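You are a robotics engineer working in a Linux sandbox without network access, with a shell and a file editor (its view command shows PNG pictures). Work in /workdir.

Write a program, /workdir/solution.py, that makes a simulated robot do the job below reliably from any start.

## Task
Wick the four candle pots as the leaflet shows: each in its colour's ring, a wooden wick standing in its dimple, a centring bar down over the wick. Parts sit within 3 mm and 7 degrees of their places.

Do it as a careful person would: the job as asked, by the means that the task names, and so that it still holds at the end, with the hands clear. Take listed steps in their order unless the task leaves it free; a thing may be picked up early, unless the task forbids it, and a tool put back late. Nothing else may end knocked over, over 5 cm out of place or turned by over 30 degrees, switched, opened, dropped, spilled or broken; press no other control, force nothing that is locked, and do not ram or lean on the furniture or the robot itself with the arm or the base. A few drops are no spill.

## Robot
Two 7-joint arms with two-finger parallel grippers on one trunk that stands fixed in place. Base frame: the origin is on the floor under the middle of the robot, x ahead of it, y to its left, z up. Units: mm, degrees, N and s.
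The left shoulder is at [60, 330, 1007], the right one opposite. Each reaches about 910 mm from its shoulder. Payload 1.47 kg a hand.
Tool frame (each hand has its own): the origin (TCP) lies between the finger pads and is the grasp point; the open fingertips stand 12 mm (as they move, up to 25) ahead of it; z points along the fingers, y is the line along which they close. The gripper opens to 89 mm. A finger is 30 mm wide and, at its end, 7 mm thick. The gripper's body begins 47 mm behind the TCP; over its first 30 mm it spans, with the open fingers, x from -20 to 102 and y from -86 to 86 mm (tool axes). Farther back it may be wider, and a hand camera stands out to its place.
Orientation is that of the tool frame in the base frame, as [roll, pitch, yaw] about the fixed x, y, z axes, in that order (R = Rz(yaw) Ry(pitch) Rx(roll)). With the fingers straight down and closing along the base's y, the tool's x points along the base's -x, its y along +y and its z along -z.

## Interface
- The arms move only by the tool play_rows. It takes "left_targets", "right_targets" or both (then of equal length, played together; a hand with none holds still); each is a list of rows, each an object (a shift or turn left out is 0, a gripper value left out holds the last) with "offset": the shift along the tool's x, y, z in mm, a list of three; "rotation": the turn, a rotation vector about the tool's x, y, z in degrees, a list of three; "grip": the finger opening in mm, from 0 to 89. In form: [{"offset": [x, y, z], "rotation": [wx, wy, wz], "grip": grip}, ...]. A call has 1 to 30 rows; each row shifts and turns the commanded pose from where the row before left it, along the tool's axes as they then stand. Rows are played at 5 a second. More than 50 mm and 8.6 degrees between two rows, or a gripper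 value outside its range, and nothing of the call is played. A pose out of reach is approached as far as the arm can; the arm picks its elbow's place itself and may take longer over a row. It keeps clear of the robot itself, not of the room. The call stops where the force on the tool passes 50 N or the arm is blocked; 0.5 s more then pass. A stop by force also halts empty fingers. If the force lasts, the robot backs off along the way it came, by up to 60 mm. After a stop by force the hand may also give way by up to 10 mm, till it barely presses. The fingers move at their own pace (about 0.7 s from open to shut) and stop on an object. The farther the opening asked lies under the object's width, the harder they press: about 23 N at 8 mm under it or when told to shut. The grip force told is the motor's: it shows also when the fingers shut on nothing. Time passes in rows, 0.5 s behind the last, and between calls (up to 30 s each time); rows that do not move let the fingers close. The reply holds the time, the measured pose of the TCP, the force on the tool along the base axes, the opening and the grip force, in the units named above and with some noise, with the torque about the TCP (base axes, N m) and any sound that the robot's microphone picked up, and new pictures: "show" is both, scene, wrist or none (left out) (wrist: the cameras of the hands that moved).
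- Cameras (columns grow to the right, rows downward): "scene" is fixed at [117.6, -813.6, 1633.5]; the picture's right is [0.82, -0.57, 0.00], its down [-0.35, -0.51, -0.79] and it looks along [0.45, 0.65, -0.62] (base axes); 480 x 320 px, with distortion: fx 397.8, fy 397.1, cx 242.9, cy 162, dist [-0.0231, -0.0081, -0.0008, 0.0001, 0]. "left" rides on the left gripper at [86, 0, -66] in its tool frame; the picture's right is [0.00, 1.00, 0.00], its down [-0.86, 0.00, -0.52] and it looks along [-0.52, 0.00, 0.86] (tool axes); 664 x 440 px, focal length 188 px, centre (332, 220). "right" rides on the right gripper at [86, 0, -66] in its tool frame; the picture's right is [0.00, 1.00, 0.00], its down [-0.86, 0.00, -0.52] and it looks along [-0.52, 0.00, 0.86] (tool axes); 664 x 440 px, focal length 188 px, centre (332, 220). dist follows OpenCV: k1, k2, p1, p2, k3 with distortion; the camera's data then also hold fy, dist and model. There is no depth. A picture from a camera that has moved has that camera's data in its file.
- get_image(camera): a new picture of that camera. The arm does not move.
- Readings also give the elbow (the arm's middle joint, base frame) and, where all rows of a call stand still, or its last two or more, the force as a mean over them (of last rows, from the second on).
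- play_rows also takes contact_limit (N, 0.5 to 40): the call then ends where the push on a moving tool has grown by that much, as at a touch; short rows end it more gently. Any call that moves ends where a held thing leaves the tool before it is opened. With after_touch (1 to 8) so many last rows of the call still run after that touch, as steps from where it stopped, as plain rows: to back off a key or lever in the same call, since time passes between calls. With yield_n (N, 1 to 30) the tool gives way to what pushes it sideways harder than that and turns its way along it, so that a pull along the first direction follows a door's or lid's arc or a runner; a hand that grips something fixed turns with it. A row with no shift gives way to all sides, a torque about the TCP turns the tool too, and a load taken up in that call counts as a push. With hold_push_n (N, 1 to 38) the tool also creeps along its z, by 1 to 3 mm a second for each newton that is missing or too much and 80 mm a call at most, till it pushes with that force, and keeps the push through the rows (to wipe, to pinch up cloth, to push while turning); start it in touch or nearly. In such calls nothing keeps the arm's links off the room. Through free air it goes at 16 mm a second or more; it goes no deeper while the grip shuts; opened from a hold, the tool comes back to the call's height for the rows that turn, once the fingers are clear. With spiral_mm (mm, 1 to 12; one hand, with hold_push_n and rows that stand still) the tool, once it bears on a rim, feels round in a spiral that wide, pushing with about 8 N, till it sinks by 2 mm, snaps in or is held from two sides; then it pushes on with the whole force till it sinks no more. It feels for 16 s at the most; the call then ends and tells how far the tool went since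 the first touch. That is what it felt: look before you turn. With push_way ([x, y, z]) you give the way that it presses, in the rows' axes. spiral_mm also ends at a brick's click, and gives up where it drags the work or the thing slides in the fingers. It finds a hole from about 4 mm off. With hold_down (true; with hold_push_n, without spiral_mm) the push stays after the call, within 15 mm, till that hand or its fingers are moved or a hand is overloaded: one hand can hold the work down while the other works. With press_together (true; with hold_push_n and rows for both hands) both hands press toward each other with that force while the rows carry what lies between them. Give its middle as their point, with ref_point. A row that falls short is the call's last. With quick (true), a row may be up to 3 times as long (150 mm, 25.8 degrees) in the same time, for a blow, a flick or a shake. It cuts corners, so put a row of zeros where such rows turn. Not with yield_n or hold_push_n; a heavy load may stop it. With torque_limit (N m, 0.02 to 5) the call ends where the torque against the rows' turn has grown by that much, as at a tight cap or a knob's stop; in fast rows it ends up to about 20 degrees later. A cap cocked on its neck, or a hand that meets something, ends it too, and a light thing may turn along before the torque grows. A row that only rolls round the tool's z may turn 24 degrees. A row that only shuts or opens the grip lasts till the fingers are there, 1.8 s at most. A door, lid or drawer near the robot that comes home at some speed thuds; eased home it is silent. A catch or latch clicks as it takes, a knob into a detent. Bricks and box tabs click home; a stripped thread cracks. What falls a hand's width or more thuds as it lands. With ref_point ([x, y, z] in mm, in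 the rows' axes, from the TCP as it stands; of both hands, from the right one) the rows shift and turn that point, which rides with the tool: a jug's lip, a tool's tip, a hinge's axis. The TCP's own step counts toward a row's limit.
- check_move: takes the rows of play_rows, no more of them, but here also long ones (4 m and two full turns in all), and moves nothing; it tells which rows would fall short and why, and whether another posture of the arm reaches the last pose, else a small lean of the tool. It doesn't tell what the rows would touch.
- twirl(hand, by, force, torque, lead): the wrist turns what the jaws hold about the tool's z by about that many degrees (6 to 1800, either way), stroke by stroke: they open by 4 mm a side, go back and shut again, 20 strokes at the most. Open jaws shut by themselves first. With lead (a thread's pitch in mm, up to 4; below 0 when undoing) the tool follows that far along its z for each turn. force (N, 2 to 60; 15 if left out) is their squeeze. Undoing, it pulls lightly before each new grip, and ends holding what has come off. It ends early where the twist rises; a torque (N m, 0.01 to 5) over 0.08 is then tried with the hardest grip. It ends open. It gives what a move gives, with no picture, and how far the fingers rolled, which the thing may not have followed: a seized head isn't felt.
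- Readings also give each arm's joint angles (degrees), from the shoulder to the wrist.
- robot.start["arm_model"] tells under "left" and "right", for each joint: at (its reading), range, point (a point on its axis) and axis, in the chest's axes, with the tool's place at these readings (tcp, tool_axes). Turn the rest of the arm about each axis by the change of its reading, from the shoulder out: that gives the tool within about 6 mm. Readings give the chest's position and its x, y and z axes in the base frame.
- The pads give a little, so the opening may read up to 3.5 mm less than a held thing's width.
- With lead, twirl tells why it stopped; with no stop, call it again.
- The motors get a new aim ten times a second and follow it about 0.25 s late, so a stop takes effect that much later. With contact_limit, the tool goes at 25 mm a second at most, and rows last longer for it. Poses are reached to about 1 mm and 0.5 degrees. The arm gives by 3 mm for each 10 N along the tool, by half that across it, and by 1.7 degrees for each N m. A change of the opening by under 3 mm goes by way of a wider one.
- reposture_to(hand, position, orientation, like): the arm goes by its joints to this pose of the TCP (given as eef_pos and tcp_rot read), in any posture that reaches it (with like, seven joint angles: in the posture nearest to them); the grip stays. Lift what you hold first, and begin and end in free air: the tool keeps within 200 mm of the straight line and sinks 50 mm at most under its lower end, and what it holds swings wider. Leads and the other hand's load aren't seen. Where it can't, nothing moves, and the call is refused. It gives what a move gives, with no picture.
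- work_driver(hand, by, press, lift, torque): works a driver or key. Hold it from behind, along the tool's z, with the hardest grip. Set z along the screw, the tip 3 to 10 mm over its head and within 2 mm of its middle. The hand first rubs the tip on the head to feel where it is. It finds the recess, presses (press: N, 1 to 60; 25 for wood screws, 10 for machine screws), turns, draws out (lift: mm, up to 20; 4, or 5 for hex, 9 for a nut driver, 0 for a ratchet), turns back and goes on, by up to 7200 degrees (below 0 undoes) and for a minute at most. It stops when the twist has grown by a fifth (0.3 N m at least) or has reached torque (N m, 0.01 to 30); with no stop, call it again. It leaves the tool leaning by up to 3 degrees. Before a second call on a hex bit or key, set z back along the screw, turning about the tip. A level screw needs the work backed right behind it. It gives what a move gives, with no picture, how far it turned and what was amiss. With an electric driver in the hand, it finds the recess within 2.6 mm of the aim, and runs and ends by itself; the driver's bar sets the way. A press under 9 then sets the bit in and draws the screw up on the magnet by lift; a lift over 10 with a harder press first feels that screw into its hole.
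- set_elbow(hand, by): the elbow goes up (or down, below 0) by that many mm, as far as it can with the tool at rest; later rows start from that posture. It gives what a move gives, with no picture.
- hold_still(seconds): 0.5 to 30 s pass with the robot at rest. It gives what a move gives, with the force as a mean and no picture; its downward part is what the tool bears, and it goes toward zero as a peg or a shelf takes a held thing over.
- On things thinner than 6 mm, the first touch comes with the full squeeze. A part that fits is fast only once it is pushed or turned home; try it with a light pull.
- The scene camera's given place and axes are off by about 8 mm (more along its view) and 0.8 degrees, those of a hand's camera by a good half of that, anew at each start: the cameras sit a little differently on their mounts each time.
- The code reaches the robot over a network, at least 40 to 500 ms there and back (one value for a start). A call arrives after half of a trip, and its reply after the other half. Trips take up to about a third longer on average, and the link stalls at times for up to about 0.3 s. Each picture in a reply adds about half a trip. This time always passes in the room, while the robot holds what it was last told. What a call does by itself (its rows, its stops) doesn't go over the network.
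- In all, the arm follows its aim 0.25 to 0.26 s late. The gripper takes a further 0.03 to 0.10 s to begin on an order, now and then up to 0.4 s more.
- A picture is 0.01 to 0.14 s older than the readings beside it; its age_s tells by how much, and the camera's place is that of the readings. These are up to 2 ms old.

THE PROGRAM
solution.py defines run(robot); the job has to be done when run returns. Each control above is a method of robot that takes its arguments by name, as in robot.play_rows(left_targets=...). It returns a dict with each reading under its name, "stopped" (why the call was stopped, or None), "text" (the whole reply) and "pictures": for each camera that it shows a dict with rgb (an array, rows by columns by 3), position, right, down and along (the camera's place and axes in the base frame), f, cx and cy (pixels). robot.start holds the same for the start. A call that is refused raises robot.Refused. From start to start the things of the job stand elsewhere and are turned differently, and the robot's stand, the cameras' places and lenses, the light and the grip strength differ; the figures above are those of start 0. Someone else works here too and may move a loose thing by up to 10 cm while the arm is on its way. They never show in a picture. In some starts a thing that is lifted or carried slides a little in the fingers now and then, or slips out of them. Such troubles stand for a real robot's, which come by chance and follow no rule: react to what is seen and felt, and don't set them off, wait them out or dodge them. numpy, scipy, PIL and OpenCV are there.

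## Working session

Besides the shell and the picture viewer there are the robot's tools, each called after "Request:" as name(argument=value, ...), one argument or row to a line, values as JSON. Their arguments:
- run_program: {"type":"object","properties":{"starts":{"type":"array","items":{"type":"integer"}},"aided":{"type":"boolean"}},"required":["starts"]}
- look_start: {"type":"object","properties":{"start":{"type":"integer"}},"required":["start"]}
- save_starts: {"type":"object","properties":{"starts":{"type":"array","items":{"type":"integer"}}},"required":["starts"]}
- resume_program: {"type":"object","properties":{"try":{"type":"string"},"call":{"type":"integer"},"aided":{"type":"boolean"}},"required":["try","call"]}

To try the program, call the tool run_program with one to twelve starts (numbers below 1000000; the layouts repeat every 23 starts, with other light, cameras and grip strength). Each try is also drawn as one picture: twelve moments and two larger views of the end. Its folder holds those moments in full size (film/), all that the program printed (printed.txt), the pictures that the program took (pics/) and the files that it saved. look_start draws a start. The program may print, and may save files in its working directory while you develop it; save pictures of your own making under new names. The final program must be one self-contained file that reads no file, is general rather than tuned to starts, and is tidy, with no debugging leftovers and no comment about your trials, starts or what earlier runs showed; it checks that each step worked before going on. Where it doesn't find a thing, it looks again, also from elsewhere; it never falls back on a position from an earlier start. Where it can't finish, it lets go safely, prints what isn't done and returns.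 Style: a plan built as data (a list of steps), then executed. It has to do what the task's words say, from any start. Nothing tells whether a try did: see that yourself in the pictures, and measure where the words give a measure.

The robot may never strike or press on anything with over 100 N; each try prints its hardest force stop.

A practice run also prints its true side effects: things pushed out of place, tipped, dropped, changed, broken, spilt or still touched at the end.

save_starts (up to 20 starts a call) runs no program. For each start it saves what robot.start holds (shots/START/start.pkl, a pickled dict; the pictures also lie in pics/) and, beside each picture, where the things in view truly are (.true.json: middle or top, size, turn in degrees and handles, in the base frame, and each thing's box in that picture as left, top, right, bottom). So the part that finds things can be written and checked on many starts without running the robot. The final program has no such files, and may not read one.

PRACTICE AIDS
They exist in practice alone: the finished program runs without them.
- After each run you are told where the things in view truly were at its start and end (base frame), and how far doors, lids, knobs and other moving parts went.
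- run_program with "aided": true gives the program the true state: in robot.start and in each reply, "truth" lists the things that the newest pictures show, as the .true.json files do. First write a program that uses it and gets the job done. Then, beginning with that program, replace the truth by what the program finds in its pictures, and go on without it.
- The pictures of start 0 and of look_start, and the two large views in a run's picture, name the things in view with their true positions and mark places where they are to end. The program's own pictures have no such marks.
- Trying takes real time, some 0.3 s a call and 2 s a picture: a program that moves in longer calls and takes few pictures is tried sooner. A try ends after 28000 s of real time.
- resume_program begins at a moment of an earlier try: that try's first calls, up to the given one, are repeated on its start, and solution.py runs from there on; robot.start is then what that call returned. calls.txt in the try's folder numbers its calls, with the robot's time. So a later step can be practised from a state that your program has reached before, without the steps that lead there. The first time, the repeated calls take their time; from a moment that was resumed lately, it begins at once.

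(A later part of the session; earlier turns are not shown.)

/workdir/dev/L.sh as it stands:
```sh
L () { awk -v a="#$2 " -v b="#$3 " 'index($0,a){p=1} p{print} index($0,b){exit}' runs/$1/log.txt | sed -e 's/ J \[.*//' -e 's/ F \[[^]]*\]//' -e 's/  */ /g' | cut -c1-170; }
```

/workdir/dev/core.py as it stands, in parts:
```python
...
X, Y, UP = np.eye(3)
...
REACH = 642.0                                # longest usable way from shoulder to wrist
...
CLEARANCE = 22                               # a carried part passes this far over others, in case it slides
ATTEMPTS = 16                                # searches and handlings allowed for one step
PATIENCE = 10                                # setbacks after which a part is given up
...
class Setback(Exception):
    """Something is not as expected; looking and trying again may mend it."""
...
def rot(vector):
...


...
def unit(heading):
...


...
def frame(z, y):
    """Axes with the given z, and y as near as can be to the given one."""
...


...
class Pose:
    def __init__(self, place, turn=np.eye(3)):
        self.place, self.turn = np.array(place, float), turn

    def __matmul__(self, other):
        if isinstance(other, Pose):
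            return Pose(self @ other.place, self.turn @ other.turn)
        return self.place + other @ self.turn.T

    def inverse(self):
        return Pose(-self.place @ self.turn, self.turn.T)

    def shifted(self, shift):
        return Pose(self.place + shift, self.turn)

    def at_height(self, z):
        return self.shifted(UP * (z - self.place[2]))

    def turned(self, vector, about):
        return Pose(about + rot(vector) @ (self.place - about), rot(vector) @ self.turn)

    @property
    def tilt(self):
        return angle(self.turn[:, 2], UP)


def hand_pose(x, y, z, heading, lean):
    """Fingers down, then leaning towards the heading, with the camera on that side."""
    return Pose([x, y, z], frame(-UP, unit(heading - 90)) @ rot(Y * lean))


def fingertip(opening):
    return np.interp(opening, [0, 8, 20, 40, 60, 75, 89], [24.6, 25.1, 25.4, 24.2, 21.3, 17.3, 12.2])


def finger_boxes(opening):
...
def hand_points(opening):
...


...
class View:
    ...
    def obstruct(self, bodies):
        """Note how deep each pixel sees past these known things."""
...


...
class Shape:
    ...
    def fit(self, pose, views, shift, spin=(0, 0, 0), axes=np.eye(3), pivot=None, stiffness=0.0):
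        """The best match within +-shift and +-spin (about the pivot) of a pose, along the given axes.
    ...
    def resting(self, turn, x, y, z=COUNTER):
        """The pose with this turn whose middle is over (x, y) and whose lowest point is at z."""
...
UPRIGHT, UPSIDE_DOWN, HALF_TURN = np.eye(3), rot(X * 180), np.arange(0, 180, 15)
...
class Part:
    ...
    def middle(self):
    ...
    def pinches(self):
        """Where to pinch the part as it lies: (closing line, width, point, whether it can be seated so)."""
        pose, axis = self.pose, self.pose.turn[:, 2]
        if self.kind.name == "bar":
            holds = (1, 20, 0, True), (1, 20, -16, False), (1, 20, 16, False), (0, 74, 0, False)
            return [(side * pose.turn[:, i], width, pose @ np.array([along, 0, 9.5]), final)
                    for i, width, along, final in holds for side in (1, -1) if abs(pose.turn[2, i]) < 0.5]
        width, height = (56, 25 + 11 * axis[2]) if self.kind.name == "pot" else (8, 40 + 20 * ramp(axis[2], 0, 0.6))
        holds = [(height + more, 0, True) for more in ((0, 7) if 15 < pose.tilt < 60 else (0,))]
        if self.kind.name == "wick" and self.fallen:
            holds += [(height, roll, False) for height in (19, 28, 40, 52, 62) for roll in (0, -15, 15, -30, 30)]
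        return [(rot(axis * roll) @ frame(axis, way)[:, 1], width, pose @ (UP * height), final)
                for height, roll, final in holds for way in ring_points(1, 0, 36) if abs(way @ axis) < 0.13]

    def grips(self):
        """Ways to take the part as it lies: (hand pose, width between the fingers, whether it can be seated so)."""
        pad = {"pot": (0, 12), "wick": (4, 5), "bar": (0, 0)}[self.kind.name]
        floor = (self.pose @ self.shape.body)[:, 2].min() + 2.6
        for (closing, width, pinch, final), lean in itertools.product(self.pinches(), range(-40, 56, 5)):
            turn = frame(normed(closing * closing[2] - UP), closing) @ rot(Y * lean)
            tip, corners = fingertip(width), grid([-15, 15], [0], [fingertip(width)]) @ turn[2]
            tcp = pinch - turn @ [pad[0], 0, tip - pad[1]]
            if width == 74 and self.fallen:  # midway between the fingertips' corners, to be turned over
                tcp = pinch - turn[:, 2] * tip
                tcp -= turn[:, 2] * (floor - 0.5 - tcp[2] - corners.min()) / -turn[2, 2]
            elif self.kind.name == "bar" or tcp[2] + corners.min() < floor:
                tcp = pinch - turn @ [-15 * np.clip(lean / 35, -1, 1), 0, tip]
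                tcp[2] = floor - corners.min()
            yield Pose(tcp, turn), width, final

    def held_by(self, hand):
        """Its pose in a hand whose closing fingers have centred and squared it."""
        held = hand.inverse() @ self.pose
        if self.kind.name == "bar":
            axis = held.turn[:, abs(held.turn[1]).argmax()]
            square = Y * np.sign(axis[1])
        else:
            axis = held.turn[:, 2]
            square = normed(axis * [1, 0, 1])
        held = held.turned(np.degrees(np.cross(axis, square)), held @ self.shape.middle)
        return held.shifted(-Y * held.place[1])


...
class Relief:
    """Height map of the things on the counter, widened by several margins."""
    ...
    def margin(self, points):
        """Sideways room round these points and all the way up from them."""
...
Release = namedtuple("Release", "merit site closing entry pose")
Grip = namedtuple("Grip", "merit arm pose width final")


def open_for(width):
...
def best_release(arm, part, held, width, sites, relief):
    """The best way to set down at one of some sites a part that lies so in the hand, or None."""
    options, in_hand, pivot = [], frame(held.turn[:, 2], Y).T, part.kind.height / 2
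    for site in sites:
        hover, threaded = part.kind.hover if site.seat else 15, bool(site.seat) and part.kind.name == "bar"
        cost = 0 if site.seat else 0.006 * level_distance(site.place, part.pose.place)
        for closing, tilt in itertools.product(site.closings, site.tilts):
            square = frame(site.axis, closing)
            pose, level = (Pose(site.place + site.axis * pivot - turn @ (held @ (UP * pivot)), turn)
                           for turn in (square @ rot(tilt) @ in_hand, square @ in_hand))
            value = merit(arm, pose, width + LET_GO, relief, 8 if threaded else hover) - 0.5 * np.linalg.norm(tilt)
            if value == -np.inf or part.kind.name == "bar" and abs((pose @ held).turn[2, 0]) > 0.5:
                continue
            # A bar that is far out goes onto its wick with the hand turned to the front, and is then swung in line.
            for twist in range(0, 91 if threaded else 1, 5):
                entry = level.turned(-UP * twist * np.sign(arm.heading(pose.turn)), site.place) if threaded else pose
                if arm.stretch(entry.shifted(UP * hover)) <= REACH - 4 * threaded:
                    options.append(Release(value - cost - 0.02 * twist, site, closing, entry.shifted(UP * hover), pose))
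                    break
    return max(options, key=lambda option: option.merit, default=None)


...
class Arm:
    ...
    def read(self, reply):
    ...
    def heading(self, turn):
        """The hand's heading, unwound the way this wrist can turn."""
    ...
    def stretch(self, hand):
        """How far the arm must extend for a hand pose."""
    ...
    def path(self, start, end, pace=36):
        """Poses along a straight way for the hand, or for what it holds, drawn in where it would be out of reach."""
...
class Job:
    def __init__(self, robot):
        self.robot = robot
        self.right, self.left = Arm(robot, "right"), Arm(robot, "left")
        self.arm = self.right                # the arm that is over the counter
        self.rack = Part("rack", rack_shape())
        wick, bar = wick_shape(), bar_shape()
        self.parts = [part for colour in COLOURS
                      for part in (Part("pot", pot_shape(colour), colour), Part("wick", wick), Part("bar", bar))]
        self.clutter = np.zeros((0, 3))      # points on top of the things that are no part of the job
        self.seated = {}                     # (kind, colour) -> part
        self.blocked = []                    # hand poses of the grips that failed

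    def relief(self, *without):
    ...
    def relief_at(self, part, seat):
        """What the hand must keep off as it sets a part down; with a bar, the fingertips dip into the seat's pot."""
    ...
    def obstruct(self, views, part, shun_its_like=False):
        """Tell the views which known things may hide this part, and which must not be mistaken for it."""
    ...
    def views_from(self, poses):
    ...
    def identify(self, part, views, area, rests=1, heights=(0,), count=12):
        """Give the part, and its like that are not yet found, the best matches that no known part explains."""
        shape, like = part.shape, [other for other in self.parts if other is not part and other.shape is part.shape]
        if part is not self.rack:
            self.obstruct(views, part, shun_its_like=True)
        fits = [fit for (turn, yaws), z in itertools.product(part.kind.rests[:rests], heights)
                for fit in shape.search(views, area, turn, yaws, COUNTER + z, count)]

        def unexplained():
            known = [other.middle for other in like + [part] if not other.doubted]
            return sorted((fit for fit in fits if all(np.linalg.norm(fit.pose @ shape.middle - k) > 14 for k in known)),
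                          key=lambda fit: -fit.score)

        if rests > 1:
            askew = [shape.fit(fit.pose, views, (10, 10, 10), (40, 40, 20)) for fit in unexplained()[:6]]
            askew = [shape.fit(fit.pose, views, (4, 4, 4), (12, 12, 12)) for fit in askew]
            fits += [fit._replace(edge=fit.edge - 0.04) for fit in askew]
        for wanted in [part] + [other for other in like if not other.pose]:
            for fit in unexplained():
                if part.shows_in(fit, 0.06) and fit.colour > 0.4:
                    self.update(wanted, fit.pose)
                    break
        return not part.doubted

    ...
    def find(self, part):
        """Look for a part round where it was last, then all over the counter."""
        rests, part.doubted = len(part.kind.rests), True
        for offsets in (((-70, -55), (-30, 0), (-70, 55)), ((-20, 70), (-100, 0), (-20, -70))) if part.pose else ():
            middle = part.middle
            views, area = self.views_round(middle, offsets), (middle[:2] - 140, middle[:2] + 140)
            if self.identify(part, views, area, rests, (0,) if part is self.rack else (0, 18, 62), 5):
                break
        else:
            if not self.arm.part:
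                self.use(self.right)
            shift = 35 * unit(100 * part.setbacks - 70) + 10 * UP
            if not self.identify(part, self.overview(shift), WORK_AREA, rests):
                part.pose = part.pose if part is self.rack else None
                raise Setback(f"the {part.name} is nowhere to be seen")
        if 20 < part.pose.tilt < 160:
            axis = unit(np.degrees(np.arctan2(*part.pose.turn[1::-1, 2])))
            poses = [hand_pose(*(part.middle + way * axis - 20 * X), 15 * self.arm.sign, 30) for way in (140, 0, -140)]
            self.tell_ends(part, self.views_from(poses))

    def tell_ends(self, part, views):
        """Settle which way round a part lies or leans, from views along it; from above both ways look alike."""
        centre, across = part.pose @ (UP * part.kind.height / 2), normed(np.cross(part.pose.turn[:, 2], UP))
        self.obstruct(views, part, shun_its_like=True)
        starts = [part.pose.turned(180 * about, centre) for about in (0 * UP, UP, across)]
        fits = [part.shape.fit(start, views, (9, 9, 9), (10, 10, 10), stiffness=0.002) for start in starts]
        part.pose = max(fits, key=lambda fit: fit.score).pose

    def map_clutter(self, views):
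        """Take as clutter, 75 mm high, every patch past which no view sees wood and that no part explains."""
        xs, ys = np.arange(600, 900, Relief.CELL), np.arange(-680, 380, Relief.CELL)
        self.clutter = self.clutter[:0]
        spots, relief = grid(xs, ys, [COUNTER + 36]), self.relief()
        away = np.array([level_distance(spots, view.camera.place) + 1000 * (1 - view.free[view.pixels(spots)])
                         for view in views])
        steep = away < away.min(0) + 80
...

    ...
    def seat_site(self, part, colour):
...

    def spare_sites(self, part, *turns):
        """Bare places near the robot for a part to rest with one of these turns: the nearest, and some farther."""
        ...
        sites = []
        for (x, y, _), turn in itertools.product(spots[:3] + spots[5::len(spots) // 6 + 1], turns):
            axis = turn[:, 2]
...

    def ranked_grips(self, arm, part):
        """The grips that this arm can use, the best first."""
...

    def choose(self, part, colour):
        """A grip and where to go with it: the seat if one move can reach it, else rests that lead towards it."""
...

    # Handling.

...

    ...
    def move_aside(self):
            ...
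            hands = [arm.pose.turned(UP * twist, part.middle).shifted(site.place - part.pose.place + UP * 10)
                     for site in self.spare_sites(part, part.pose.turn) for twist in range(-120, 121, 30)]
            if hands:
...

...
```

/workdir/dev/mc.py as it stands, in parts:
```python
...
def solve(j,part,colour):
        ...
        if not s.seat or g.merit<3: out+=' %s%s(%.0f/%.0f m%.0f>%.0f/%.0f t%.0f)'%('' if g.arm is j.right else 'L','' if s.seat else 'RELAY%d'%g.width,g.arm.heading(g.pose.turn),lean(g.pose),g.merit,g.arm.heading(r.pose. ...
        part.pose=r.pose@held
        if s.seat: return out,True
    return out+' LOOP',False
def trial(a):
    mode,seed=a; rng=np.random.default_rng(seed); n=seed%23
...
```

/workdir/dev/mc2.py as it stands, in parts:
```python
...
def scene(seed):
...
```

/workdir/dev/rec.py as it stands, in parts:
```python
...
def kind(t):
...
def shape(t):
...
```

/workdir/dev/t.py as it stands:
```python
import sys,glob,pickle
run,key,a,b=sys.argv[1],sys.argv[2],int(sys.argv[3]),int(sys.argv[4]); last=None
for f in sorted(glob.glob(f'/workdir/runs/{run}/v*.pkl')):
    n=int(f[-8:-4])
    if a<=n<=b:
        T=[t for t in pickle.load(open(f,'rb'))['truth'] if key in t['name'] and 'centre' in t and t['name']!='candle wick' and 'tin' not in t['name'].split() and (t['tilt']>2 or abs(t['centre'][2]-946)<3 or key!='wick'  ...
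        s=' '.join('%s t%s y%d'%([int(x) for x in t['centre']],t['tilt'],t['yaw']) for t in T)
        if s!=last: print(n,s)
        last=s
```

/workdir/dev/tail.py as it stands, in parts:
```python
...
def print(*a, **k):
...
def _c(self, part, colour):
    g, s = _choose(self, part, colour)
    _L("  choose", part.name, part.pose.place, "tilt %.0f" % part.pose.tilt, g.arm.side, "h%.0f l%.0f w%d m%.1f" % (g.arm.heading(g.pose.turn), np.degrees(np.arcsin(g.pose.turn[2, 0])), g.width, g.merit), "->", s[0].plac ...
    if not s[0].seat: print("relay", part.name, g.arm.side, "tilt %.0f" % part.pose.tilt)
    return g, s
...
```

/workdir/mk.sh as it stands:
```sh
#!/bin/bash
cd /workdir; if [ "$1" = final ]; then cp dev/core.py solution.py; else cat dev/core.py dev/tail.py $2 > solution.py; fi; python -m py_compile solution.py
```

```bash
cd /workdir && cat > dev/why.py <<'E'
import sys; sys.path.insert(0,'/workdir/dev')
from mc2 import *
from collections import Counter
print([(t['name'],t['centre'][:2],t['size']) for t in CL if t['centre'][0]<950 and 900<t['centre'][2]<1050 and t['size'][0]<300])
for seed in eval(sys.argv[2]):
    j,part,colour,desc=scene(seed); ev,oth=j.relief(),j.relief(part); bare=Relief([]); keep=j.clutter; j.clutter=keep[:0]; noclut=j.relief(part); j.clutter=keep; out=[]
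    for arm in (j.right,j.left):
        c=Counter()
        for pose,w,f in part.grips():
            pts=pose@hand_points(open_for(w)); h=arm.heading(pose.turn)*arm.sign
            c[w,'reach' if arm.stretch(pose.shifted(UP*50))>REACH else 'head' if not -135<h<150 or pose.turn[2,2]>-.5 else 'counter' if not bare.margin(pts) else 'parts' if not noclut.margin(pts) else 'clutter' if not oth.margin(pts) else 'self' if not ev.margin(pts) else 'OK']+=1
        out.append(arm.side[0]+' '+' '.join('%s%s:%d'%(*k,v) for k,v in sorted(c.items()) if k[1] not in('head','counter')))
    print(desc,'|',' | '.join(out))
E
OMP_NUM_THREADS=1 python dev/why.py fall "[5,7,11,12,15,16,28,29,33,37,38,39,47,49,53,55,56,60,65]" 8,12
```

```text
[('decoration mould', [843.0, -524.0], [130.0, 80.0, 22.0]), ('candle wick', [887.0, -215.0], [14.0, 14.0, 118.0]), ('candle wick', [903.0, -230.0], [14.0, 14.0, 118.0]), ('candle wick', [902.0, -198.0], [14.0, 14.0, 118.0]), ('candle wick', [919.0, -214.0], [14.0, 14.0, 118.0]), ('wick tin', [903.0, -214.0], [78.0, 76.0, 60.0]), ('soy wax slab', [803.0, 256.0], [240.0, 130.0, 36.0]), ('soy wax slab', [803.0, 256.0], [240.0, 130.0, 36.0])]
s5 bar [658.  28. 921.] rack[-187.  -18.] tilt168 yaw-125 | r 20parts:55 20reach:65 74reach:35 | l 20OK:2 20parts:67 20reach:51 74reach:19
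s7 bar [677. 175. 920.] rack[-313.  105.] tilt90 yaw-161 | r 74reach:40 | l 74clutter:27 74reach:13
s11 bar [733.  13. 928.] rack[-150.   61.] tilt19 yaw-26 | r 20parts:17 20reach:95 74reach:35 | l 20parts:26 20reach:77 74reach:40
s12 bar [640. -93. 937.] rack[-83. -45.] tilt90 yaw91 | r 74parts:14 74reach:15 | l 74parts:8 74reach:27
s15 bar [ 655. -226.  921.] rack[ 73. -74.] tilt169 yaw53 | r 20OK:23 20parts:62 20reach:35 74reach:7 | l 20reach:120 74reach:31
s16 bar [674.  18. 932.] rack[-167.  -54.] tilt90 yaw98 | r 74reach:25 | l 74reach:17
s28 bar [762. -36. 927.] rack[-103.   70.] tilt90 yaw-146 | r 74reach:40 | l 74reach:33
s29 bar [ 660. -254.  929.] rack[ 91. -66.] tilt90 yaw33 | r 74reach:1 | l 74reach:33
s33 bar [662. -78. 928.] rack[-76. -63.] tilt90 yaw-141 | r 74reach:2 | l 74reach:23
s37 bar [632.  30. 922.] rack[-180.  -33.] tilt166 yaw162 | r 20OK:1 20parts:33 20reach:61 74reach:15 | l 20OK:1 20parts:37 20reach:53
s38 bar [705.  57. 920.] rack[-205.    1.] tilt90 yaw104 | r 74parts:8 74reach:27 | l 74parts:10 74reach:23
s39 bar [725. 104. 920.] rack[-262.  -22.] tilt90 yaw5 | r 74reach:40 | l 74clutter:15 74reach:25
s47 bar [661. -64. 927.] rack[-81. -53.] tilt168 yaw115 | r 20parts:118 20reach:2 74parts:10 74reach:19 | l 20parts:47 20reach:73 74parts:10 74reach:19
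s49 bar [744.  68. 920.] rack[-203.   59.] tilt90 yaw97 | r 74parts:6 74reach:31 | l 74clutter:2 74parts:7 74reach:25
s53 bar [ 792. -136.  913.] rack[16. 66.] tilt180 yaw105 | r 20reach:120 74parts:8 74reach:27 | l 20reach:120 74reach:40
s55 bar [ 624. -140.  932.] rack[-38. -60.] tilt90 yaw-148 | r  | l 74reach:23
s56 bar [616.  94. 923.] rack[-228. -154.] tilt164 yaw85 | r 20OK:51 20reach:69 74reach:17 | l 20OK:115 20reach:5 74reach:15
s60 bar [690.  38. 928.] rack[-179.   25.] tilt19 yaw-162 | r 20parts:28 20reach:73 74reach:40 | l 20parts:31 20reach:67 74reach:31
s65 bar [733.   2. 934.] rack[-158.   16.] tilt180 yaw-20 | r 20parts:19 20reach:91 74parts:11 74reach:29 | l 20parts:24 20reach:81 74reach:40
```

```bash
cd /workdir && python - <<'E'
s=open('dev/core.py').read()
def rep(a,b):
    global s
    assert s.count(a)==1,a
    s=s.replace(a,b)
rep('''            holds = (1, 20, 0, True), (1, 20, -16, False), (1, 20, 16, False), (0, 74, 0, False)
            return [(side * pose.turn[:, i], width, pose @ np.array([along, 0, 9.5]), final)
                    for i, width, along, final in holds for side in (1, -1) if abs(pose.turn[2, i]) < 0.5]
''','''            holds = [(0, 74, X * 0 + UP * 9.5, False)]
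            for along in (0, -16, 16, -28, 28):
                holds += [(1, 20, X * along + UP * 9.5, along == 0), (2, 14, X * along + UP * 7, False)]
            return [(side * pose.turn[:, i], width, pose @ point, final)
                    for i, width, point, final in holds for side in (1, -1) if abs(pose.turn[2, i]) < 0.5]
''')
rep('(0, 74, X * 0 + UP * 9.5, False)','(0, 74, UP * 9.5, False)')
rep('''                tcp[2] = floor - corners.min()
''','''                tcp[2] = max(floor, pinch[2] - 7) - corners.min()
''')
rep('''        return held.shifted(-Y * held.place[1])
''','''        return held.shifted(-Y * (held @ (UP * self.kind.height / 2))[1])
''')
rep('''    options, in_hand, pivot = [], frame(held.turn[:, 2], Y).T, part.kind.height / 2
''','''    across = Y if abs(held.turn[1, 2]) < 0.7 else held.turn[:, 0]
    options, in_hand, pivot = [], frame(held.turn[:, 2], across).T, part.kind.height / 2
''')
open('dev/core.py','w').write(s)
m=open('dev/mc.py').read()
m=m.replace("        part.pose=r.pose@held\n","        part.pose=r.pose@held\n        if not s.seat:\n            a=part.pose.turn[:,2]; part.pose=part.pose.turned(np.degrees(np.cross(a,s.axis)),part.middle); part.pose=part.shape.resting(part.pose.turn,*part.middle[:2])\n")
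open('dev/mc.py','w').write(m)
E
time OMP_NUM_THREADS=1 python dev/mc2.py fall "[5,7,11,12,15,16,28,29,33,37,38,39,47,49,53,55,56,60,65]" 8,12 v
```

```text
bar 19 failed 9 relays 47 left 12
s5 bar [658.  28. 921.] rack[-187.  -18.] tilt168 yaw-125 11s  LRELAY20(55/5 m1>-10/25 t172) LRELAY74(80/-35 m-3>-90/55 t90) RELAY74(-90/-35 m-3>10/47 t8)
s7 bar [677. 175. 920.] rack[-313.  105.] tilt90 yaw-161 24s  RELAY14(19/30 m5>0/30 t90) RELAY14(0/25 m5>0/25 t90) RELAY14(0/25 m5>0/25 t90) RELAY14(0/25 m5>0/25 t90) RELAY14(0/25 m5>0/25 t90) LOOP
s11 bar [733.  13. 928.] rack[-150.   61.] tilt19 yaw-26 1s  LRELAY20(-26/25 m2>-10/44 t0)
s12 bar [640. -93. 937.] rack[-83. -45.] tilt90 yaw91 0s  NONE
s15 bar [ 655. -226.  921.] rack[ 73. -74.] tilt169 yaw53 17s  RELAY20(53/25 m5>10/14 t180) RELAY74(100/50 m1>90/-40 t90) RELAY74(90/50 m1>-50/-40 t0)
s16 bar [674.  18. 932.] rack[-167.  -54.] tilt90 yaw98 8s  RELAY14(98/30 m3>0/44 t90) LRELAY74(90/-35 m-3>-10/47 t8)
s28 bar [762. -36. 927.] rack[-103.   70.] tilt90 yaw-146 24s  RELAY14(34/25 m5>0/37 t90) RELAY14(0/25 m5>0/25 t90) RELAY14(0/25 m5>0/25 t90) RELAY14(0/25 m5>0/25 t90) RELAY14(0/25 m5>0/25 t90) LOOP
s29 bar [ 660. -254.  929.] rack[ 91. -66.] tilt90 yaw33 7s  RELAY14(33/25 m5>0/11 t90) RELAY74(90/-35 m-9>10/47 t8)
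s33 bar [662. -78. 928.] rack[-76. -63.] tilt90 yaw-141 32s  RELAY14(39/30 m4>0/17 t90) RELAY14(0/25 m5>0/25 t90) RELAY14(0/25 m5>0/25 t90) RELAY14(0/25 m5>0/25 t90) RELAY14(0/25 m5>0/25 t90) LOOP
s37 bar [632.  30. 922.] rack[-180.  -33.] tilt166 yaw162 15s  RELAY20(-18/35 m4>10/21 t180) RELAY74(-80/-35 m-6>90/55 t90) LRELAY74(-90/50 m1>30/-40 t0)
s38 bar [705.  57. 920.] rack[-205.    1.] tilt90 yaw104 4s  LRELAY14(-76/25 m5>-0/25 t90) RELAY74(-90/-35 m-6>10/47 t8)
s39 bar [725. 104. 920.] rack[-262.  -22.] tilt90 yaw5 7s  RELAY14(5/30 m5>0/30 t90) LRELAY74(90/-35 m-3>-10/47 t8)
s47 bar [661. -64. 927.] rack[-81. -53.] tilt168 yaw115 0s  NONE
s49 bar [744.  68. 920.] rack[-203.   59.] tilt90 yaw97 25s  LRELAY14(-83/30 m2>-0/30 t90) RELAY14(0/25 m5>0/25 t90) RELAY14(0/25 m5>0/25 t90) RELAY14(0/25 m5>0/25 t90) RELAY14(0/25 m5>0/25 t90) LOOP
s53 bar [ 792. -136.  913.] rack[16. 66.] tilt180 yaw105 0s  NONE
s55 bar [ 624. -140.  932.] rack[-38. -60.] tilt90 yaw-148 25s  RELAY14(32/25 m5>0/6 t90) RELAY14(0/25 m5>0/25 t90) RELAY14(0/25 m5>0/25 t90) RELAY14(0/25 m5>0/25 t90) RELAY14(0/25 m5>0/25 t90) LOOP
s56 bar [616.  94. 923.] rack[-228. -154.] tilt164 yaw85 23s  RELAY20(85/25 m4>10/9 t180) RELAY74(100/50 m1>-90/-40 t90) LRELAY74(-90/50 m1>50/-40 t0)
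s60 bar [690.  38. 928.] rack[-179.   25.] tilt19 yaw-162 1s  RELAY20(18/25 m-1>10/44 t0)
s65 bar [733.   2. 934.] rack[-158.   16.] tilt180 yaw-20 0s  NONE
real	2m3.547s
user	3m46.763s
sys	0m2.079s
```

```bash
cd /workdir && python - <<'E'
s=open('dev/core.py').read()
def rep(a,b):
    global s
    assert s.count(a)==1,a
    s=s.replace(a,b)
old=s[s.index('    def choose(self, part, colour):'):s.index('    # Handling.')]
new='''    def moves(self, arm, part, grips, sites):
        """The moves by which these grips bring a part to one of these sites."""
        holds, relief = set(), self.relief_at(part, sites[0].seat) if sites else None
        for grip in grips if sites else ():
            held = part.held_by(grip.pose)
            hold = (grip.width, *held.turn[:, 2].round(2), *held.place.round())
            if hold not in holds and (grip.final or not sites[0].seat):
                holds.add(hold)
                if release := best_release(arm, part, held, grip.width, sites, relief):
                    yield Move(grip.merit + release.merit, grip, release.pose @ held)

    def can_be_raised(self, part, pose):
        """Whether a fallen part, if it lay in this pose, could be given a quarter turn towards upright on the spot."""
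        now, part.pose = part.pose, pose
        sites = self.spare_sites(part, part.turns(part.stance - 1), nearest=1, farther=0)
        raised = any(any(self.moves(arm, part, self.ranked_grips(arm, part), sites)) for arm in self.arms)
        part.pose = now
        return raised

    def choose(self, part, colour):
        """A grip and where to go with it: the seat if one move can reach it, else rests that lead towards it."""
        grips = {arm: self.ranked_grips(arm, part) for arm in self.arms}
        targets = [([self.seat_site(part, colour)], self.right)] if colour and not part.fallen else []
        for stance in range(max(part.stance, 1)):
            targets += itertools.product([self.spare_sites(part, part.turns(stance))], self.arms)
        for sites, arm in targets:
            if moves := list(self.moves(arm, part, grips[arm], sites)):
                return max(moves, key=lambda move: move.merit).grip, sites
        for arm in self.arms if part.fallen else ():
            options = [(move, site) for site in self.spare_sites(part, part.turns(part.stance))
                       for move in itertools.islice(self.moves(arm, part, grips[arm], [site]), 1)]
            for move, site in sorted(options, key=lambda option: -option[0].merit):
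                level = rot(np.degrees(np.cross(move.end.turn[:, 2], site.axis))) @ move.end.turn
                if self.can_be_raised(part, Pose(site.place, level)):
                    return move.grip, [site]
        self.blocked, part.doubted = [], True
        raise Setback(f"there is no way to take the {part.name} as it lies")

'''
s=s.replace(old,new)
rep('''Grip = namedtuple("Grip", "merit arm pose width final")
''','''Grip = namedtuple("Grip", "merit arm pose width final")
Move = namedtuple("Move", "merit grip end")
''')
rep('''        self.right, self.left = Arm(robot, "right"), Arm(robot, "left")
''','''        self.arms = self.right, self.left = Arm(robot, "right"), Arm(robot, "left")
''')
rep('''    def spare_sites(self, part, *turns):''','''    def spare_sites(self, part, turns, nearest=3, farther=6):''')
rep('''itertools.product(spots[:3] + spots[5::len(spots) // 6 + 1], turns):''','''itertools.product(spots[:nearest] + spots[5::len(spots) // 6 + 1][:farther], turns):''')
rep('''self.spare_sites(part, part.pose.turn)''','''self.spare_sites(part, [part.pose.turn])''')
rep('''    @property
    def fallen(self):
        return self.pose.tilt > 45
''','''    @property
    def stance(self):
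        """How many quarter turns it is from upright."""
        return round(self.pose.tilt / 90)

    @property
    def fallen(self):
        return self.stance > 0

    def turns(self, stance):
        """The turns in which it may be set down so many quarter turns from upright."""
        lying = [rot(UP * yaw) @ self.kind.rests[1][0] for yaw in (0, 90, -90)]
        return ([UPRIGHT], lying, [UPSIDE_DOWN])[stance]
''')
old=s[s.index('        if 20 < part.pose.tilt < 160:'):s.index('    def map_clutter')]
new='''        if 20 < part.pose.tilt < 160:
            self.tell_ends(part)

    def tell_ends(self, part):
        """Settle which way round a part lies or leans, from views along it; from above both ways look alike."""
        shape, centre = part.shape, part.pose @ (UP * part.kind.height / 2)
        yaw = np.degrees(np.arctan2(*part.pose.turn[1::-1, 2]))
        views = self.views_from([hand_pose(*(centre + way * unit(yaw) - 20 * X), 15 * self.arm.sign, 30)
                                 for way in (140, 0, -140)])
        self.obstruct(views, part, shun_its_like=True)
        fits = [shape.fit(part.pose.turned(180 * about, centre), views, (9, 9, 9), (10, 10, 10), stiffness=0.002)
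                for about in (0 * UP, UP, unit(yaw + 90))]
        fits = [fit._replace(edge=fit.edge - ASKEW) for fit in fits]
        for way in (yaw, yaw + 180):
            flat = shape.resting(rot(UP * way) @ part.kind.rests[1][0], *centre[:2])
            fits.append(shape.fit(flat, views, (9, 9, 0), (0, 0, 10)))
        part.pose = max(fits, key=lambda fit: fit.score).pose

'''
s=s.replace(old,new)
rep('fit._replace(edge=fit.edge - 0.04) for fit in askew','fit._replace(edge=fit.edge - ASKEW) for fit in askew')
rep('''ATTEMPTS = 16 ''','''ASKEW = 0.04                                 # a part counts as leaning only if that matches so much better
ATTEMPTS = 16 ''')
open('dev/core.py','w').write(s)
E
time OMP_NUM_THREADS=1 python dev/mc2.py fall "[5,7,15,16,28,29,33,37,38,39,49,55,56]" 8,12 v
```

```text
bar 13 failed 0 relays 30 left 7
s5 bar [658.  28. 921.] rack[-187.  -18.] tilt168 yaw-125 11s  LRELAY20(55/5 m1>-10/25 t172) LRELAY74(80/-35 m-3>-90/55 t90) RELAY74(-90/-35 m-3>10/47 t8)
s7 bar [677. 175. 920.] rack[-313.  105.] tilt90 yaw-161 9s  RELAY14(19/30 m5>0/30 t90) RELAY74(90/50 m1>-90/-40 t0)
s15 bar [ 655. -226.  921.] rack[ 73. -74.] tilt169 yaw53 12s  RELAY20(53/25 m5>10/14 t180) RELAY74(100/50 m1>90/-40 t90) RELAY74(90/50 m1>-50/-40 t0)
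s16 bar [674.  18. 932.] rack[-167.  -54.] tilt90 yaw98 9s  RELAY14(98/30 m3>0/44 t90) LRELAY74(90/-35 m-3>-10/47 t8)
s28 bar [762. -36. 927.] rack[-103.   70.] tilt90 yaw-146 5s  RELAY14(34/25 m5>0/37 t90) RELAY74(-90/-35 m-3>10/47 t8)
s29 bar [ 660. -254.  929.] rack[ 91. -66.] tilt90 yaw33 7s  RELAY14(33/25 m5>0/11 t90) RELAY74(90/-35 m-9>10/47 t8)
s33 bar [662. -78. 928.] rack[-76. -63.] tilt90 yaw-141 7s  RELAY14(39/30 m4>0/17 t90) RELAY74(-90/-35 m-9>10/47 t8)
s37 bar [632.  30. 922.] rack[-180.  -33.] tilt166 yaw162 14s  RELAY20(-18/35 m4>10/21 t180) RELAY74(-80/-35 m-6>90/55 t90) LRELAY74(-90/50 m1>30/-40 t0)
s38 bar [705.  57. 920.] rack[-205.    1.] tilt90 yaw104 6s  LRELAY14(-76/25 m5>-0/25 t90) RELAY74(-90/-35 m-6>10/47 t8)
s39 bar [725. 104. 920.] rack[-262.  -22.] tilt90 yaw5 8s  RELAY14(5/30 m5>0/30 t90) LRELAY74(90/-35 m-3>-10/47 t8)
s49 bar [744.  68. 920.] rack[-203.   59.] tilt90 yaw97 6s  LRELAY14(-83/30 m2>-0/30 t90) RELAY74(90/50 m-2>-70/-40 t0)
s55 bar [ 624. -140.  932.] rack[-38. -60.] tilt90 yaw-148 8s  RELAY14(32/25 m5>0/6 t90) RELAY74(90/55 m-2>50/-35 t0)
s56 bar [616.  94. 923.] rack[-228. -154.] tilt164 yaw85 24s  RELAY20(85/25 m4>10/9 t180) RELAY74(100/50 m1>-90/-40 t90) LRELAY74(90/-35 m-3>-10/47 t8)
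real	1m14.316s
user	2m4.652s
sys	0m3.018s
```

```bash
cd /workdir && cat > dev/drop2.py <<'E'

# ======================= drop harness (practice only): one wick let go on its way, one bar let go rolled over
_D["max"] = 1000; _D["n"] = {}; _D["seen"] = set()
_pick = Job.pick
def _pk2(self, part, grip):
    if "rng" not in _D:
        _D["rng"] = g = np.random.default_rng(int(abs(self.robot.start["right_eef_pos"][0] * 10 + self.robot.start["pictures"]["scene"]["position"][0] * 100)))
        _D["which"] = {"wick": g.integers(4), "bar": g.integers(4), "pot": -1}
    g = _D["rng"]; _D["plan"] = None; k = part.kind.name
    if id(part) not in _D["seen"]:
        _D["seen"].add(id(part)); _D["n"][k] = _D["n"].get(k, -1) + 1
        if _D["n"][k] == _D["which"][k]: _D["plan"] = (k, g.uniform(0.2, 0.8) if k == "wick" else g.uniform(0, 0.4))
    _pick(self, part, grip)
Job.pick = _pk2
_play = Arm.play
def _pl(self, rows, **o):
    plan = _D.get("plan")
    if self.part and plan and not o and sum(np.linalg.norm((self.pose.turn @ r.get("offset", [0, 0, 0]))[:2]) for r in rows) > 40:
        _D["plan"] = None; k = min(int(plan[1] * len(rows)), len(rows) - 1); still = {"offset": [0, 0, 0]}
        print("DROP", self.part.name, "%.2f" % plan[1])
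        rows = [dict(r) for r in rows[:k + 1]]
        if plan[0] == "bar":
            _play(self, rows)
            up = self.pose.turn.T @ UP * 25; ax = self.held.turn[:, 0]; ax = ax * np.sign((self.pose.turn @ ax)[0]) * 8.4
            _play(self, [{"offset": up.tolist()}] + [{"rotation": ax.tolist()}] * 9)
            rows = [{"grip": 50.0}, still] + [{"rotation": (-ax).tolist()}] * 9 + [{"grip": 5.0}, still]
        else:
            rows[k]["grip"] = float(self.width + 5); rows += [still, {"grip": 0.0}, still]
    _play(self, rows, **o)
Arm.play = _pl
E
sed -i 's/    g, s = _choose(self, part, colour)/    g, s = _choose(self, part, colour)/; s/if not s\[0\].seat: print("relay", part.name, g.arm.side, "tilt %.0f" % part.pose.tilt)/if not s[0].seat: print("relay", part.name, g.arm.side[0], "w%d t%.0f>%.0f" % (g.width, part.pose.tilt, angle(s[0].axis, UP)))/' dev/tail.py && ./mk.sh dbg dev/drop2.py && OMP_NUM_THREADS=1 python dev/mc.py plain 23 | head -12
```

```text
pot 0 failed 0 relay 0 left 0
wick 0 failed 0 relay 0 left 0
bar 92 failed 0 relay 4 left 0
4 bar [769.  62.] tilt0 yaw-32  RELAY74(58/40 m3>10/40 t0)
9 bar [708.  41.] tilt0 yaw1  (1/25 m3>94/25 t0)
10 bar [607. 195.] tilt0 yaw-21  (-21/50 m3>74/50 t0)
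12 bar [654. 197.] tilt0 yaw-19  RELAY74(71/55 m1>10/55 t0)
16 bar [762.  89.] tilt0 yaw-5  RELAY20(-5/45 m3>10/45 t0)
17 bar [738.  73.] tilt0 yaw-29  RELAY74(61/35 m4>10/35 t0)
```

Request:
run_program(
  starts=[0,1,3,6,8,13,19,22],
  aided=true,
)

```text
start 0: the simulator could not run this start; take another

start 1: the program ran to its end; ended at 685 s after 460 calls; force stops 0; side effects: none; picture: runs/015_start1/film.png
truly, at the start (base frame, mm): pouring rack middle [693.0, -153.0, 920.0], turned -101.0 degrees; pink candle pot middle [717.0, -405.0, 935.0], turned -86.0 degrees; wooden wick middle [565.0, -16.0, 946.0], turned -113.0 degrees; centring bar middle [540.0, 48.0, 917.0], turned -14.0 degrees; yellow candle pot middle [590.0, -508.0, 935.0], turned -109.0 degrees; wooden wick middle [583.0, -92.0, 946.0], turned -89.0 degrees; centring bar middle [553.0, 180.0, 917.0], turned 23.0 degrees; green candle pot middle [735.0, -535.0, 935.0], turned -80.0 degrees; wooden wick middle [576.0, -146.0, 946.0], turned -73.0 degrees; centring bar middle [708.0, 90.0, 917.0], turned -5.0 degrees; blue candle pot middle [575.0, -399.0, 935.0], turned -123.0 degrees; wooden wick middle [569.0, -256.0, 946.0], turned -102.0 degrees; centring bar middle [547.0, 129.0, 917.0], turned -1.0 degrees
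truly, at the end (base frame, mm): pouring rack middle [693.0, -153.0, 920.0], turned -101.0 degrees; pink candle pot middle [722.0, -36.0, 947.0], turned -86.0 degrees; wooden wick middle [690.0, -193.0, 963.0], turned -113.0 degrees; centring bar middle [707.0, -116.0, 974.0], turned 79.0 degrees; yellow candle pot middle [706.0, -115.0, 947.0], turned -113.0 degrees; wooden wick middle [722.0, -36.0, 963.0], turned -81.0 degrees; centring bar middle [676.0, -272.0, 974.0], turned 79.0 degrees; green candle pot middle [691.0, -193.0, 947.0], turned -79.0 degrees; wooden wick middle [706.0, -115.0, 963.0], turned -71.0 degrees; centring bar middle [723.0, -36.0, 974.0], turned 79.0 degrees; blue candle pot middle [675.0, -271.0, 947.0], turned -120.0 degrees; wooden wick middle [675.0, -271.0, 963.0], turned -58.0 degrees; centring bar middle [691.0, -193.0, 974.0], turned 79.0 degrees
truly, parts that move: top wax counter drawer slides from 0 (shut) to 475 (open) mm: 0 at the start, 0 to 0 on the way, 0 at the end
All four pots are wicked.

start 3: the simulator could not run this start; take another

start 6: the simulator could not run this start; take another

start 8: the program ran to its end; ended at 683 s after 464 calls; force stops 0; side effects: none; picture: runs/015_start8/film.png
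truly, at the start (base frame, mm): pouring rack middle [649.0, -132.0, 920.0], turned -90.0 degrees; pink candle pot middle [755.0, -307.0, 935.0], turned -71.0 degrees; wooden wick middle [545.0, -19.0, 946.0], turned -88.0 degrees; centring bar middle [545.0, 25.0, 917.0], turned -1.0 degrees; yellow candle pot middle [580.0, -503.0, 935.0], turned -98.0 degrees; wooden wick middle [534.0, -80.0, 946.0], turned -125.0 degrees; centring bar middle [667.0, 182.0, 917.0], turned 0.0 degrees; green candle pot middle [688.0, -521.0, 935.0], turned -66.0 degrees; wooden wick middle [536.0, -154.0, 946.0], turned -83.0 degrees; centring bar middle [668.0, 89.0, 917.0], turned 7.0 degrees; blue candle pot middle [682.0, -407.0, 935.0], turned -74.0 degrees; wooden wick middle [539.0, -218.0, 946.0], turned -69.0 degrees; centring bar middle [556.0, 158.0, 917.0], turned 9.0 degrees
truly, at the end (base frame, mm): pouring rack middle [649.0, -132.0, 920.0], turned -90.0 degrees; pink candle pot middle [654.0, -12.0, 947.0], turned -71.0 degrees; wooden wick middle [653.0, -12.0, 963.0], turned -89.0 degrees; centring bar middle [654.0, -92.0, 974.0], turned 90.0 degrees; yellow candle pot middle [654.0, -91.0, 947.0], turned -82.0 degrees; wooden wick middle [654.0, -91.0, 963.0], turned -125.0 degrees; centring bar middle [654.0, -252.0, 974.0], turned 90.0 degrees; green candle pot middle [655.0, -172.0, 947.0], turned -46.0 degrees; wooden wick middle [654.0, -253.0, 963.0], turned 178.0 degrees; centring bar middle [653.0, -12.0, 974.0], turned 90.0 degrees; blue candle pot middle [654.0, -252.0, 947.0], turned -63.0 degrees; wooden wick middle [655.0, -172.0, 963.0], turned -70.0 degrees; centring bar middle [656.0, -173.0, 974.0], turned 90.0 degrees
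truly, parts that move: top wax counter drawer slides from 0 (shut) to 475 (open) mm: 0 at the start, 0 to 0 on the way, 0 at the end; left wax counter cupboard door turns from 0 (shut) to 94 (open) degrees: 0 at the start, 0 to 0 on the way, 0 at the end
All four pots are wicked.

start 13: the simulator could not run this start; take another

start 19: the simulator could not run this start; take another

start 22: the simulator could not run this start; take another
```

```bash
cd /workdir && ls -d runs/015* && for d in runs/015*; do echo "$d $(ls $d | wc -l)"; done; python dev/p.py 015; free -g | head -2
```

```text
runs/015_start0
runs/015_start1
runs/015_start13
runs/015_start19
runs/015_start22
runs/015_start3
runs/015_start6
runs/015_start8
runs/015_start0 122
runs/015_start1 120
runs/015_start13 136
runs/015_start19 129
runs/015_start22 115
runs/015_start3 143
runs/015_start6 142
runs/015_start8 124
015_start0 | 187 DROP wick 0.45; 217 slid wick 3mm 0deg; 241 relay wick r w8 t96>0; 311 DROP bar 0.16; 328 bar GONE; 336 relay bar r w20 t0>0; 443 relay bar r w74 t180>90; 453 fingers did not close on bar; 461 NOWAY bar
015_start1 | 61 slid yellow pot 5mm 1deg; 209 DROP wick 0.20; 253 relay wick r w8 t96>0; 347 DROP bar 0.17; 460 All four pots are wicked.
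015_start13 | 105 green pot out; 140 blue pot GONE; 263 DROP wick 0.76; 278 relay wick r w8 t96>0; 407 DROP bar 0.15; 442 bar UNSEEN
015_start19 | 49 yellow pot GONE; 216 DROP wick 0.34; 259 relay wick r w8 t96>0; 379 DROP bar 0.18; 396 relay bar r w20 t0>0; 428 hand met something on way to bar x2; 444 relay bar r w74 t92>0; 447 bar GONE; 460 relay bar r w74 t91>0
015_start22 | 218 DROP wick 0.41; 260 relay wick r w8 t96>0; 278 SHORT; 359 DROP bar 0.17; 394 bar UNSEEN
015_start3 | 142 DROP wick 0.28; 240 relay wick r w8 t96>0; 331 DROP bar 0.22; 400 relay bar r w74 t180>90; 407 fingers did not close on bar; 415 NOWAY bar; 422 relay bar r w20 t170>180; 449 relay bar r w74 t4>0; 455 bar GONE; 459 unwound [-102.3, 22.3, 131.5, 89.7, -21.6, 95.7, 25.9] [10.3; 465 relay bar r w74 t180>90; 472 fingers did not close on bar; 480 NOWAY bar x2; 494 relay bar r w74 t180>90; 501 fingers did not close on bar; 510 seat bar blue: not done
015_start6 | 110 blue pot GONE; 183 DROP wick 0.23; 253 relay wick r w8 t85>96; 289 relay wick r w8 t96>0; 438 DROP bar 0.06; 473 relay bar r w74 t0>0
015_start8 | 191 DROP wick 0.73; 230 relay wick r w8 t96>0; 301 slid bar 2mm 6deg; 338 bar GONE; 410 bar out; 414 unwound [-85.0, 30.6, 125.7, 87.6, -31.9, 101.3, 33.9] [9.5,; 429 slid bar 2mm 4deg; 464 All four pots are wicked.
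               total        used        free      shared  buff/cache   available
Mem:               3           0           3           0           0           3
```

```bash
cd /workdir && . dev/L.sh; for s in 0 3 6 13 19 22; do echo "$s: $(grep '^ *#' runs/015_start$s/log.txt | tail -1 | cut -c1-60) $(stat -c %y runs/015_start$s/log.txt | cut -c12-19) $(cat runs/015_start$s/printed.txt 2>/dev/null | tail -2 | cut -c1-200)"; done; L 015_start0 441 456; python dev/t.py 015_start0 centring 300 470 | cut -c1-150 | tail -12
```

```text
0:    #468 r t848.0 [ 461.9  186.6 1045.3] h15 l30 w88.8 F [-0. 13:08:20 
3:    #518 r t844.1 [ 646.   -74.1 1044.1] h15 l30 w88.7 F [ 0. 13:08:18 
6:    #534 r t933.0 [ 671.4 -252.3 1045.5] h15 l30 w88.9 F [-0. 13:08:19 
13:    #461 r t781.4 [ 696.8  117.5 1060.1] h25 l42 w88.8 F [-0. 13:08:19 
19:    #492 r t916.8 [ 496.    29.5 1042.9] h15 l30 w88.7 F [ 0. 13:08:22 
22:    #437 r t761.8 [ 724.2 -131.4 1000.7] h82 l27 w27.4 F [-0. 13:08:18 
 #441 r t789.9 [ 693.4 -172.8 1044.7] h-76 l46 w28.4 st638 
 #442 r t793.2 [ 635. -165.5 1046.4] h15 l30 w88.9 st462 
 #443 r t794.5 [ 635.2 -165.7 1046.6] h15 l30 w88.9 st462 
 fit sits bar 2 [ 695.5 -180.7 967. ] d [-0.2 0.4 -0. ] [-0.1 0.1 -0. ] e0.62 c0.96
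seat bar green: done
 choose bar [543.2 153. 924. ] tilt 180 right h68 l55 w74 m1.0 -> [561. 70. 920.] None
relay bar r w74 t180>90
 #444 r t805.6 [ 530.4 117.4 1044.2] h67 l55 w86.0 st437 
 #445 r t806.9 [527.8 117.5 979.2] h68 l55 w86.0 st421 
 #446 r t808.2 [527.8 117.5 978.3] h68 l55 w86.0 st421 
 fit measure bar 1 [543.1 154.2 924. ] d [-0. 1.2 0. ] [ 0. -0. 1.2] e0.33 c1.00
 #447 r t809.6 [533.6 127.1 967.1] h69 l55 w86.0 st432 
 #448 r t810.6 [532.2 127.5 965.8] h69 l55 w86.0 st430 
 #449 r t811.7 [532.1 127.3 967.1] h69 l55 w86.0 st430 
 #450 r t812.8 [533.6 127.3 966.1] h69 l55 w86.0 st432 
 #451 r t815.3 [532.4 129.1 934.6] h69 l55 w86.0 st428 
 #452 r t816.6 [532.5 129.1 934.8] h69 l55 w86.0 st429 
 fit measure bar 1 [543.1 153.9 924. ] d [ 0. -0.3 0. ] [ 0. -0. -2.7] e0.35 c1.00
 #453 r t818.4 [532.4 129.2 934.8] h69 l55 w65.1 st428 
 the fingers did not close on the bar
 #454 r t819.9 [532.4 129.2 934.8] h69 l55 w72.7 st428 
 #455 r t821.6 [ 532.5 127.7 1044.1] h69 l55 w72.7 st447 
 #456 r t824.0 [ 490.2 82.8 1046.5] h15 l30 w88.8 st475 
345 [589, 49, 938] t0 y3 [620, 169, 917] t0 y-3 [550, 86, 917] t0 y-3 [543, 153, 917] t180 y158
349 [551, -55, 946] t1 y10 [620, 169, 917] t0 y-3 [550, 86, 917] t0 y-3 [543, 153, 917] t180 y158
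359 [550, -55, 917] t0 y10 [620, 169, 917] t0 y-3 [550, 86, 917] t0 y-3 [543, 153, 917] t180 y158
373 [550, -55, 937] t0 y10 [620, 169, 917] t0 y-3 [550, 86, 917] t0 y-3 [543, 153, 917] t180 y158
377 [656, -26, 1027] t1 y104 [620, 169, 917] t0 y-3 [550, 86, 917] t0 y-3 [543, 153, 917] t180 y158
388 [620, 169, 917] t0 y-3 [550, 86, 917] t0 y-3 [543, 153, 917] t180 y158
401 [620, 169, 917] t0 y-3 [549, 87, 937] t0 y-3 [543, 153, 917] t180 y158
405 [620, 169, 917] t0 y-3 [676, -104, 1026] t0 y104 [543, 153, 917] t180 y158
413 [620, 169, 917] t0 y-3 [543, 153, 917] t180 y158
425 [620, 168, 936] t0 y-3 [543, 153, 917] t180 y158
429 [695, -181, 1024] t1 y-76 [543, 153, 917] t180 y158
440 [543, 153, 917] t180 y158
```

```bash
cd /workdir && . dev/L.sh; L 015_start3 398 409;  python dev/t.py 015_start3 centring 325 520 | cut -c1-110 | tail -24; cat dev/v.py
```

```text
 #398 r t573.8 [ 708. -184.7 1044.9] h95 l42 w28.5 st628 
 #399 r t576.8 [ 646.2 -165.2 1044.7] h15 l30 w88.7 st470 
 #400 r t577.8 [ 646.4 -165.4 1044.6] h15 l30 w88.7 st470 
 fit sits bar 2 [ 707.7 -180.1 966.6] d [ 0.7 -0.6 -0.4] [-0.1 0.1 0.2] e0.62 c1.00
seat bar green: done
 choose bar [539.7 68.2 924. ] tilt 180 right h111 l50 w74 m1.0 -> [561. 70. 920.] None
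relay bar r w74 t180>90
 #401 r t590.9 [ 550.7 36.6 1045.5] h111 l50 w85.9 st548 
 #402 r t591.9 [551.3 35.8 979.7] h110 l50 w85.9 st528 
 #403 r t592.9 [551.4 35.7 979.3] h110 l50 w85.9 st528 
 fit measure bar 1 [539.5 69.7 924. ] d [-0.2 1.4 0. ] [ 0. -0. -0.1] e0.34 c0.92
 #404 r t593.9 [547.9 47.1 967.5] h110 l50 w85.9 st525 
 #405 r t596.3 [548.3 46.5 935.3] h110 l50 w85.9 st520 
 #406 r t597.3 [548.5 46.5 935.6] h110 l50 w85.9 st520 
 fit measure bar 1 [539.7 69.3 924. ] d [ 0.2 -0.4 0. ] [0. 0. 0.2] e0.41 c0.82
 #407 r t598.7 [548.4 46.6 935.7] h110 l50 w64.7 st519 
 the fingers did not close on the bar
 #408 r t599.9 [548.5 46.5 935.6] h110 l50 w72.8 st520 
 #409 r t601.3 [ 548.4 47. 1045.1] h110 l50 w72.8 st547 
327 [547, 48, 917] t0 y15 [635, 196, 917] t0 y-7 [596, 130, 917] t0 y22
330 [548, 47, 937] t0 y15 [635, 196, 917] t0 y-7 [596, 130, 917] t0 y22
338 [539, 68, 917] t180 y20 [635, 196, 917] t0 y-7 [596, 130, 917] t0 y22
352 [539, 68, 917] t180 y20 [635, 196, 917] t0 y-7 [596, 129, 937] t0 y21
356 [539, 68, 917] t180 y20 [635, 196, 917] t0 y-7 [699, -100, 1027] t1 y95
370 [539, 68, 917] t180 y20 [635, 196, 917] t0 y-7
385 [539, 68, 917] t180 y20 [635, 195, 937] t0 y-7
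389 [539, 68, 917] t180 y20 [706, -180, 1024] t2 y95
397 [539, 68, 917] t180 y20
431 [540, 68, 937] t180 y22
434 [549, 71, 942] t175 y12
445 
505 [549, 70, 917] t180 y11
import sys; sys.path.insert(0,'/workdir/dev')
from rec import *
run=sys.argv[1]; ims=[]
for n in sys.argv[2:]:
    d=pickle.load(open(f'/workdir/runs/{run}/v{int(n):04d}.pkl','rb'))
    im=cv2.resize(d['pic']['rgb'][110:400,192:472],None,fx=1.5,fy=1.5,interpolation=cv2.INTER_CUBIC).copy()
    cv2.putText(im,n,(5,20),0,0.7,(255,0,0),2); ims.append(im)
save(ims,3)
```

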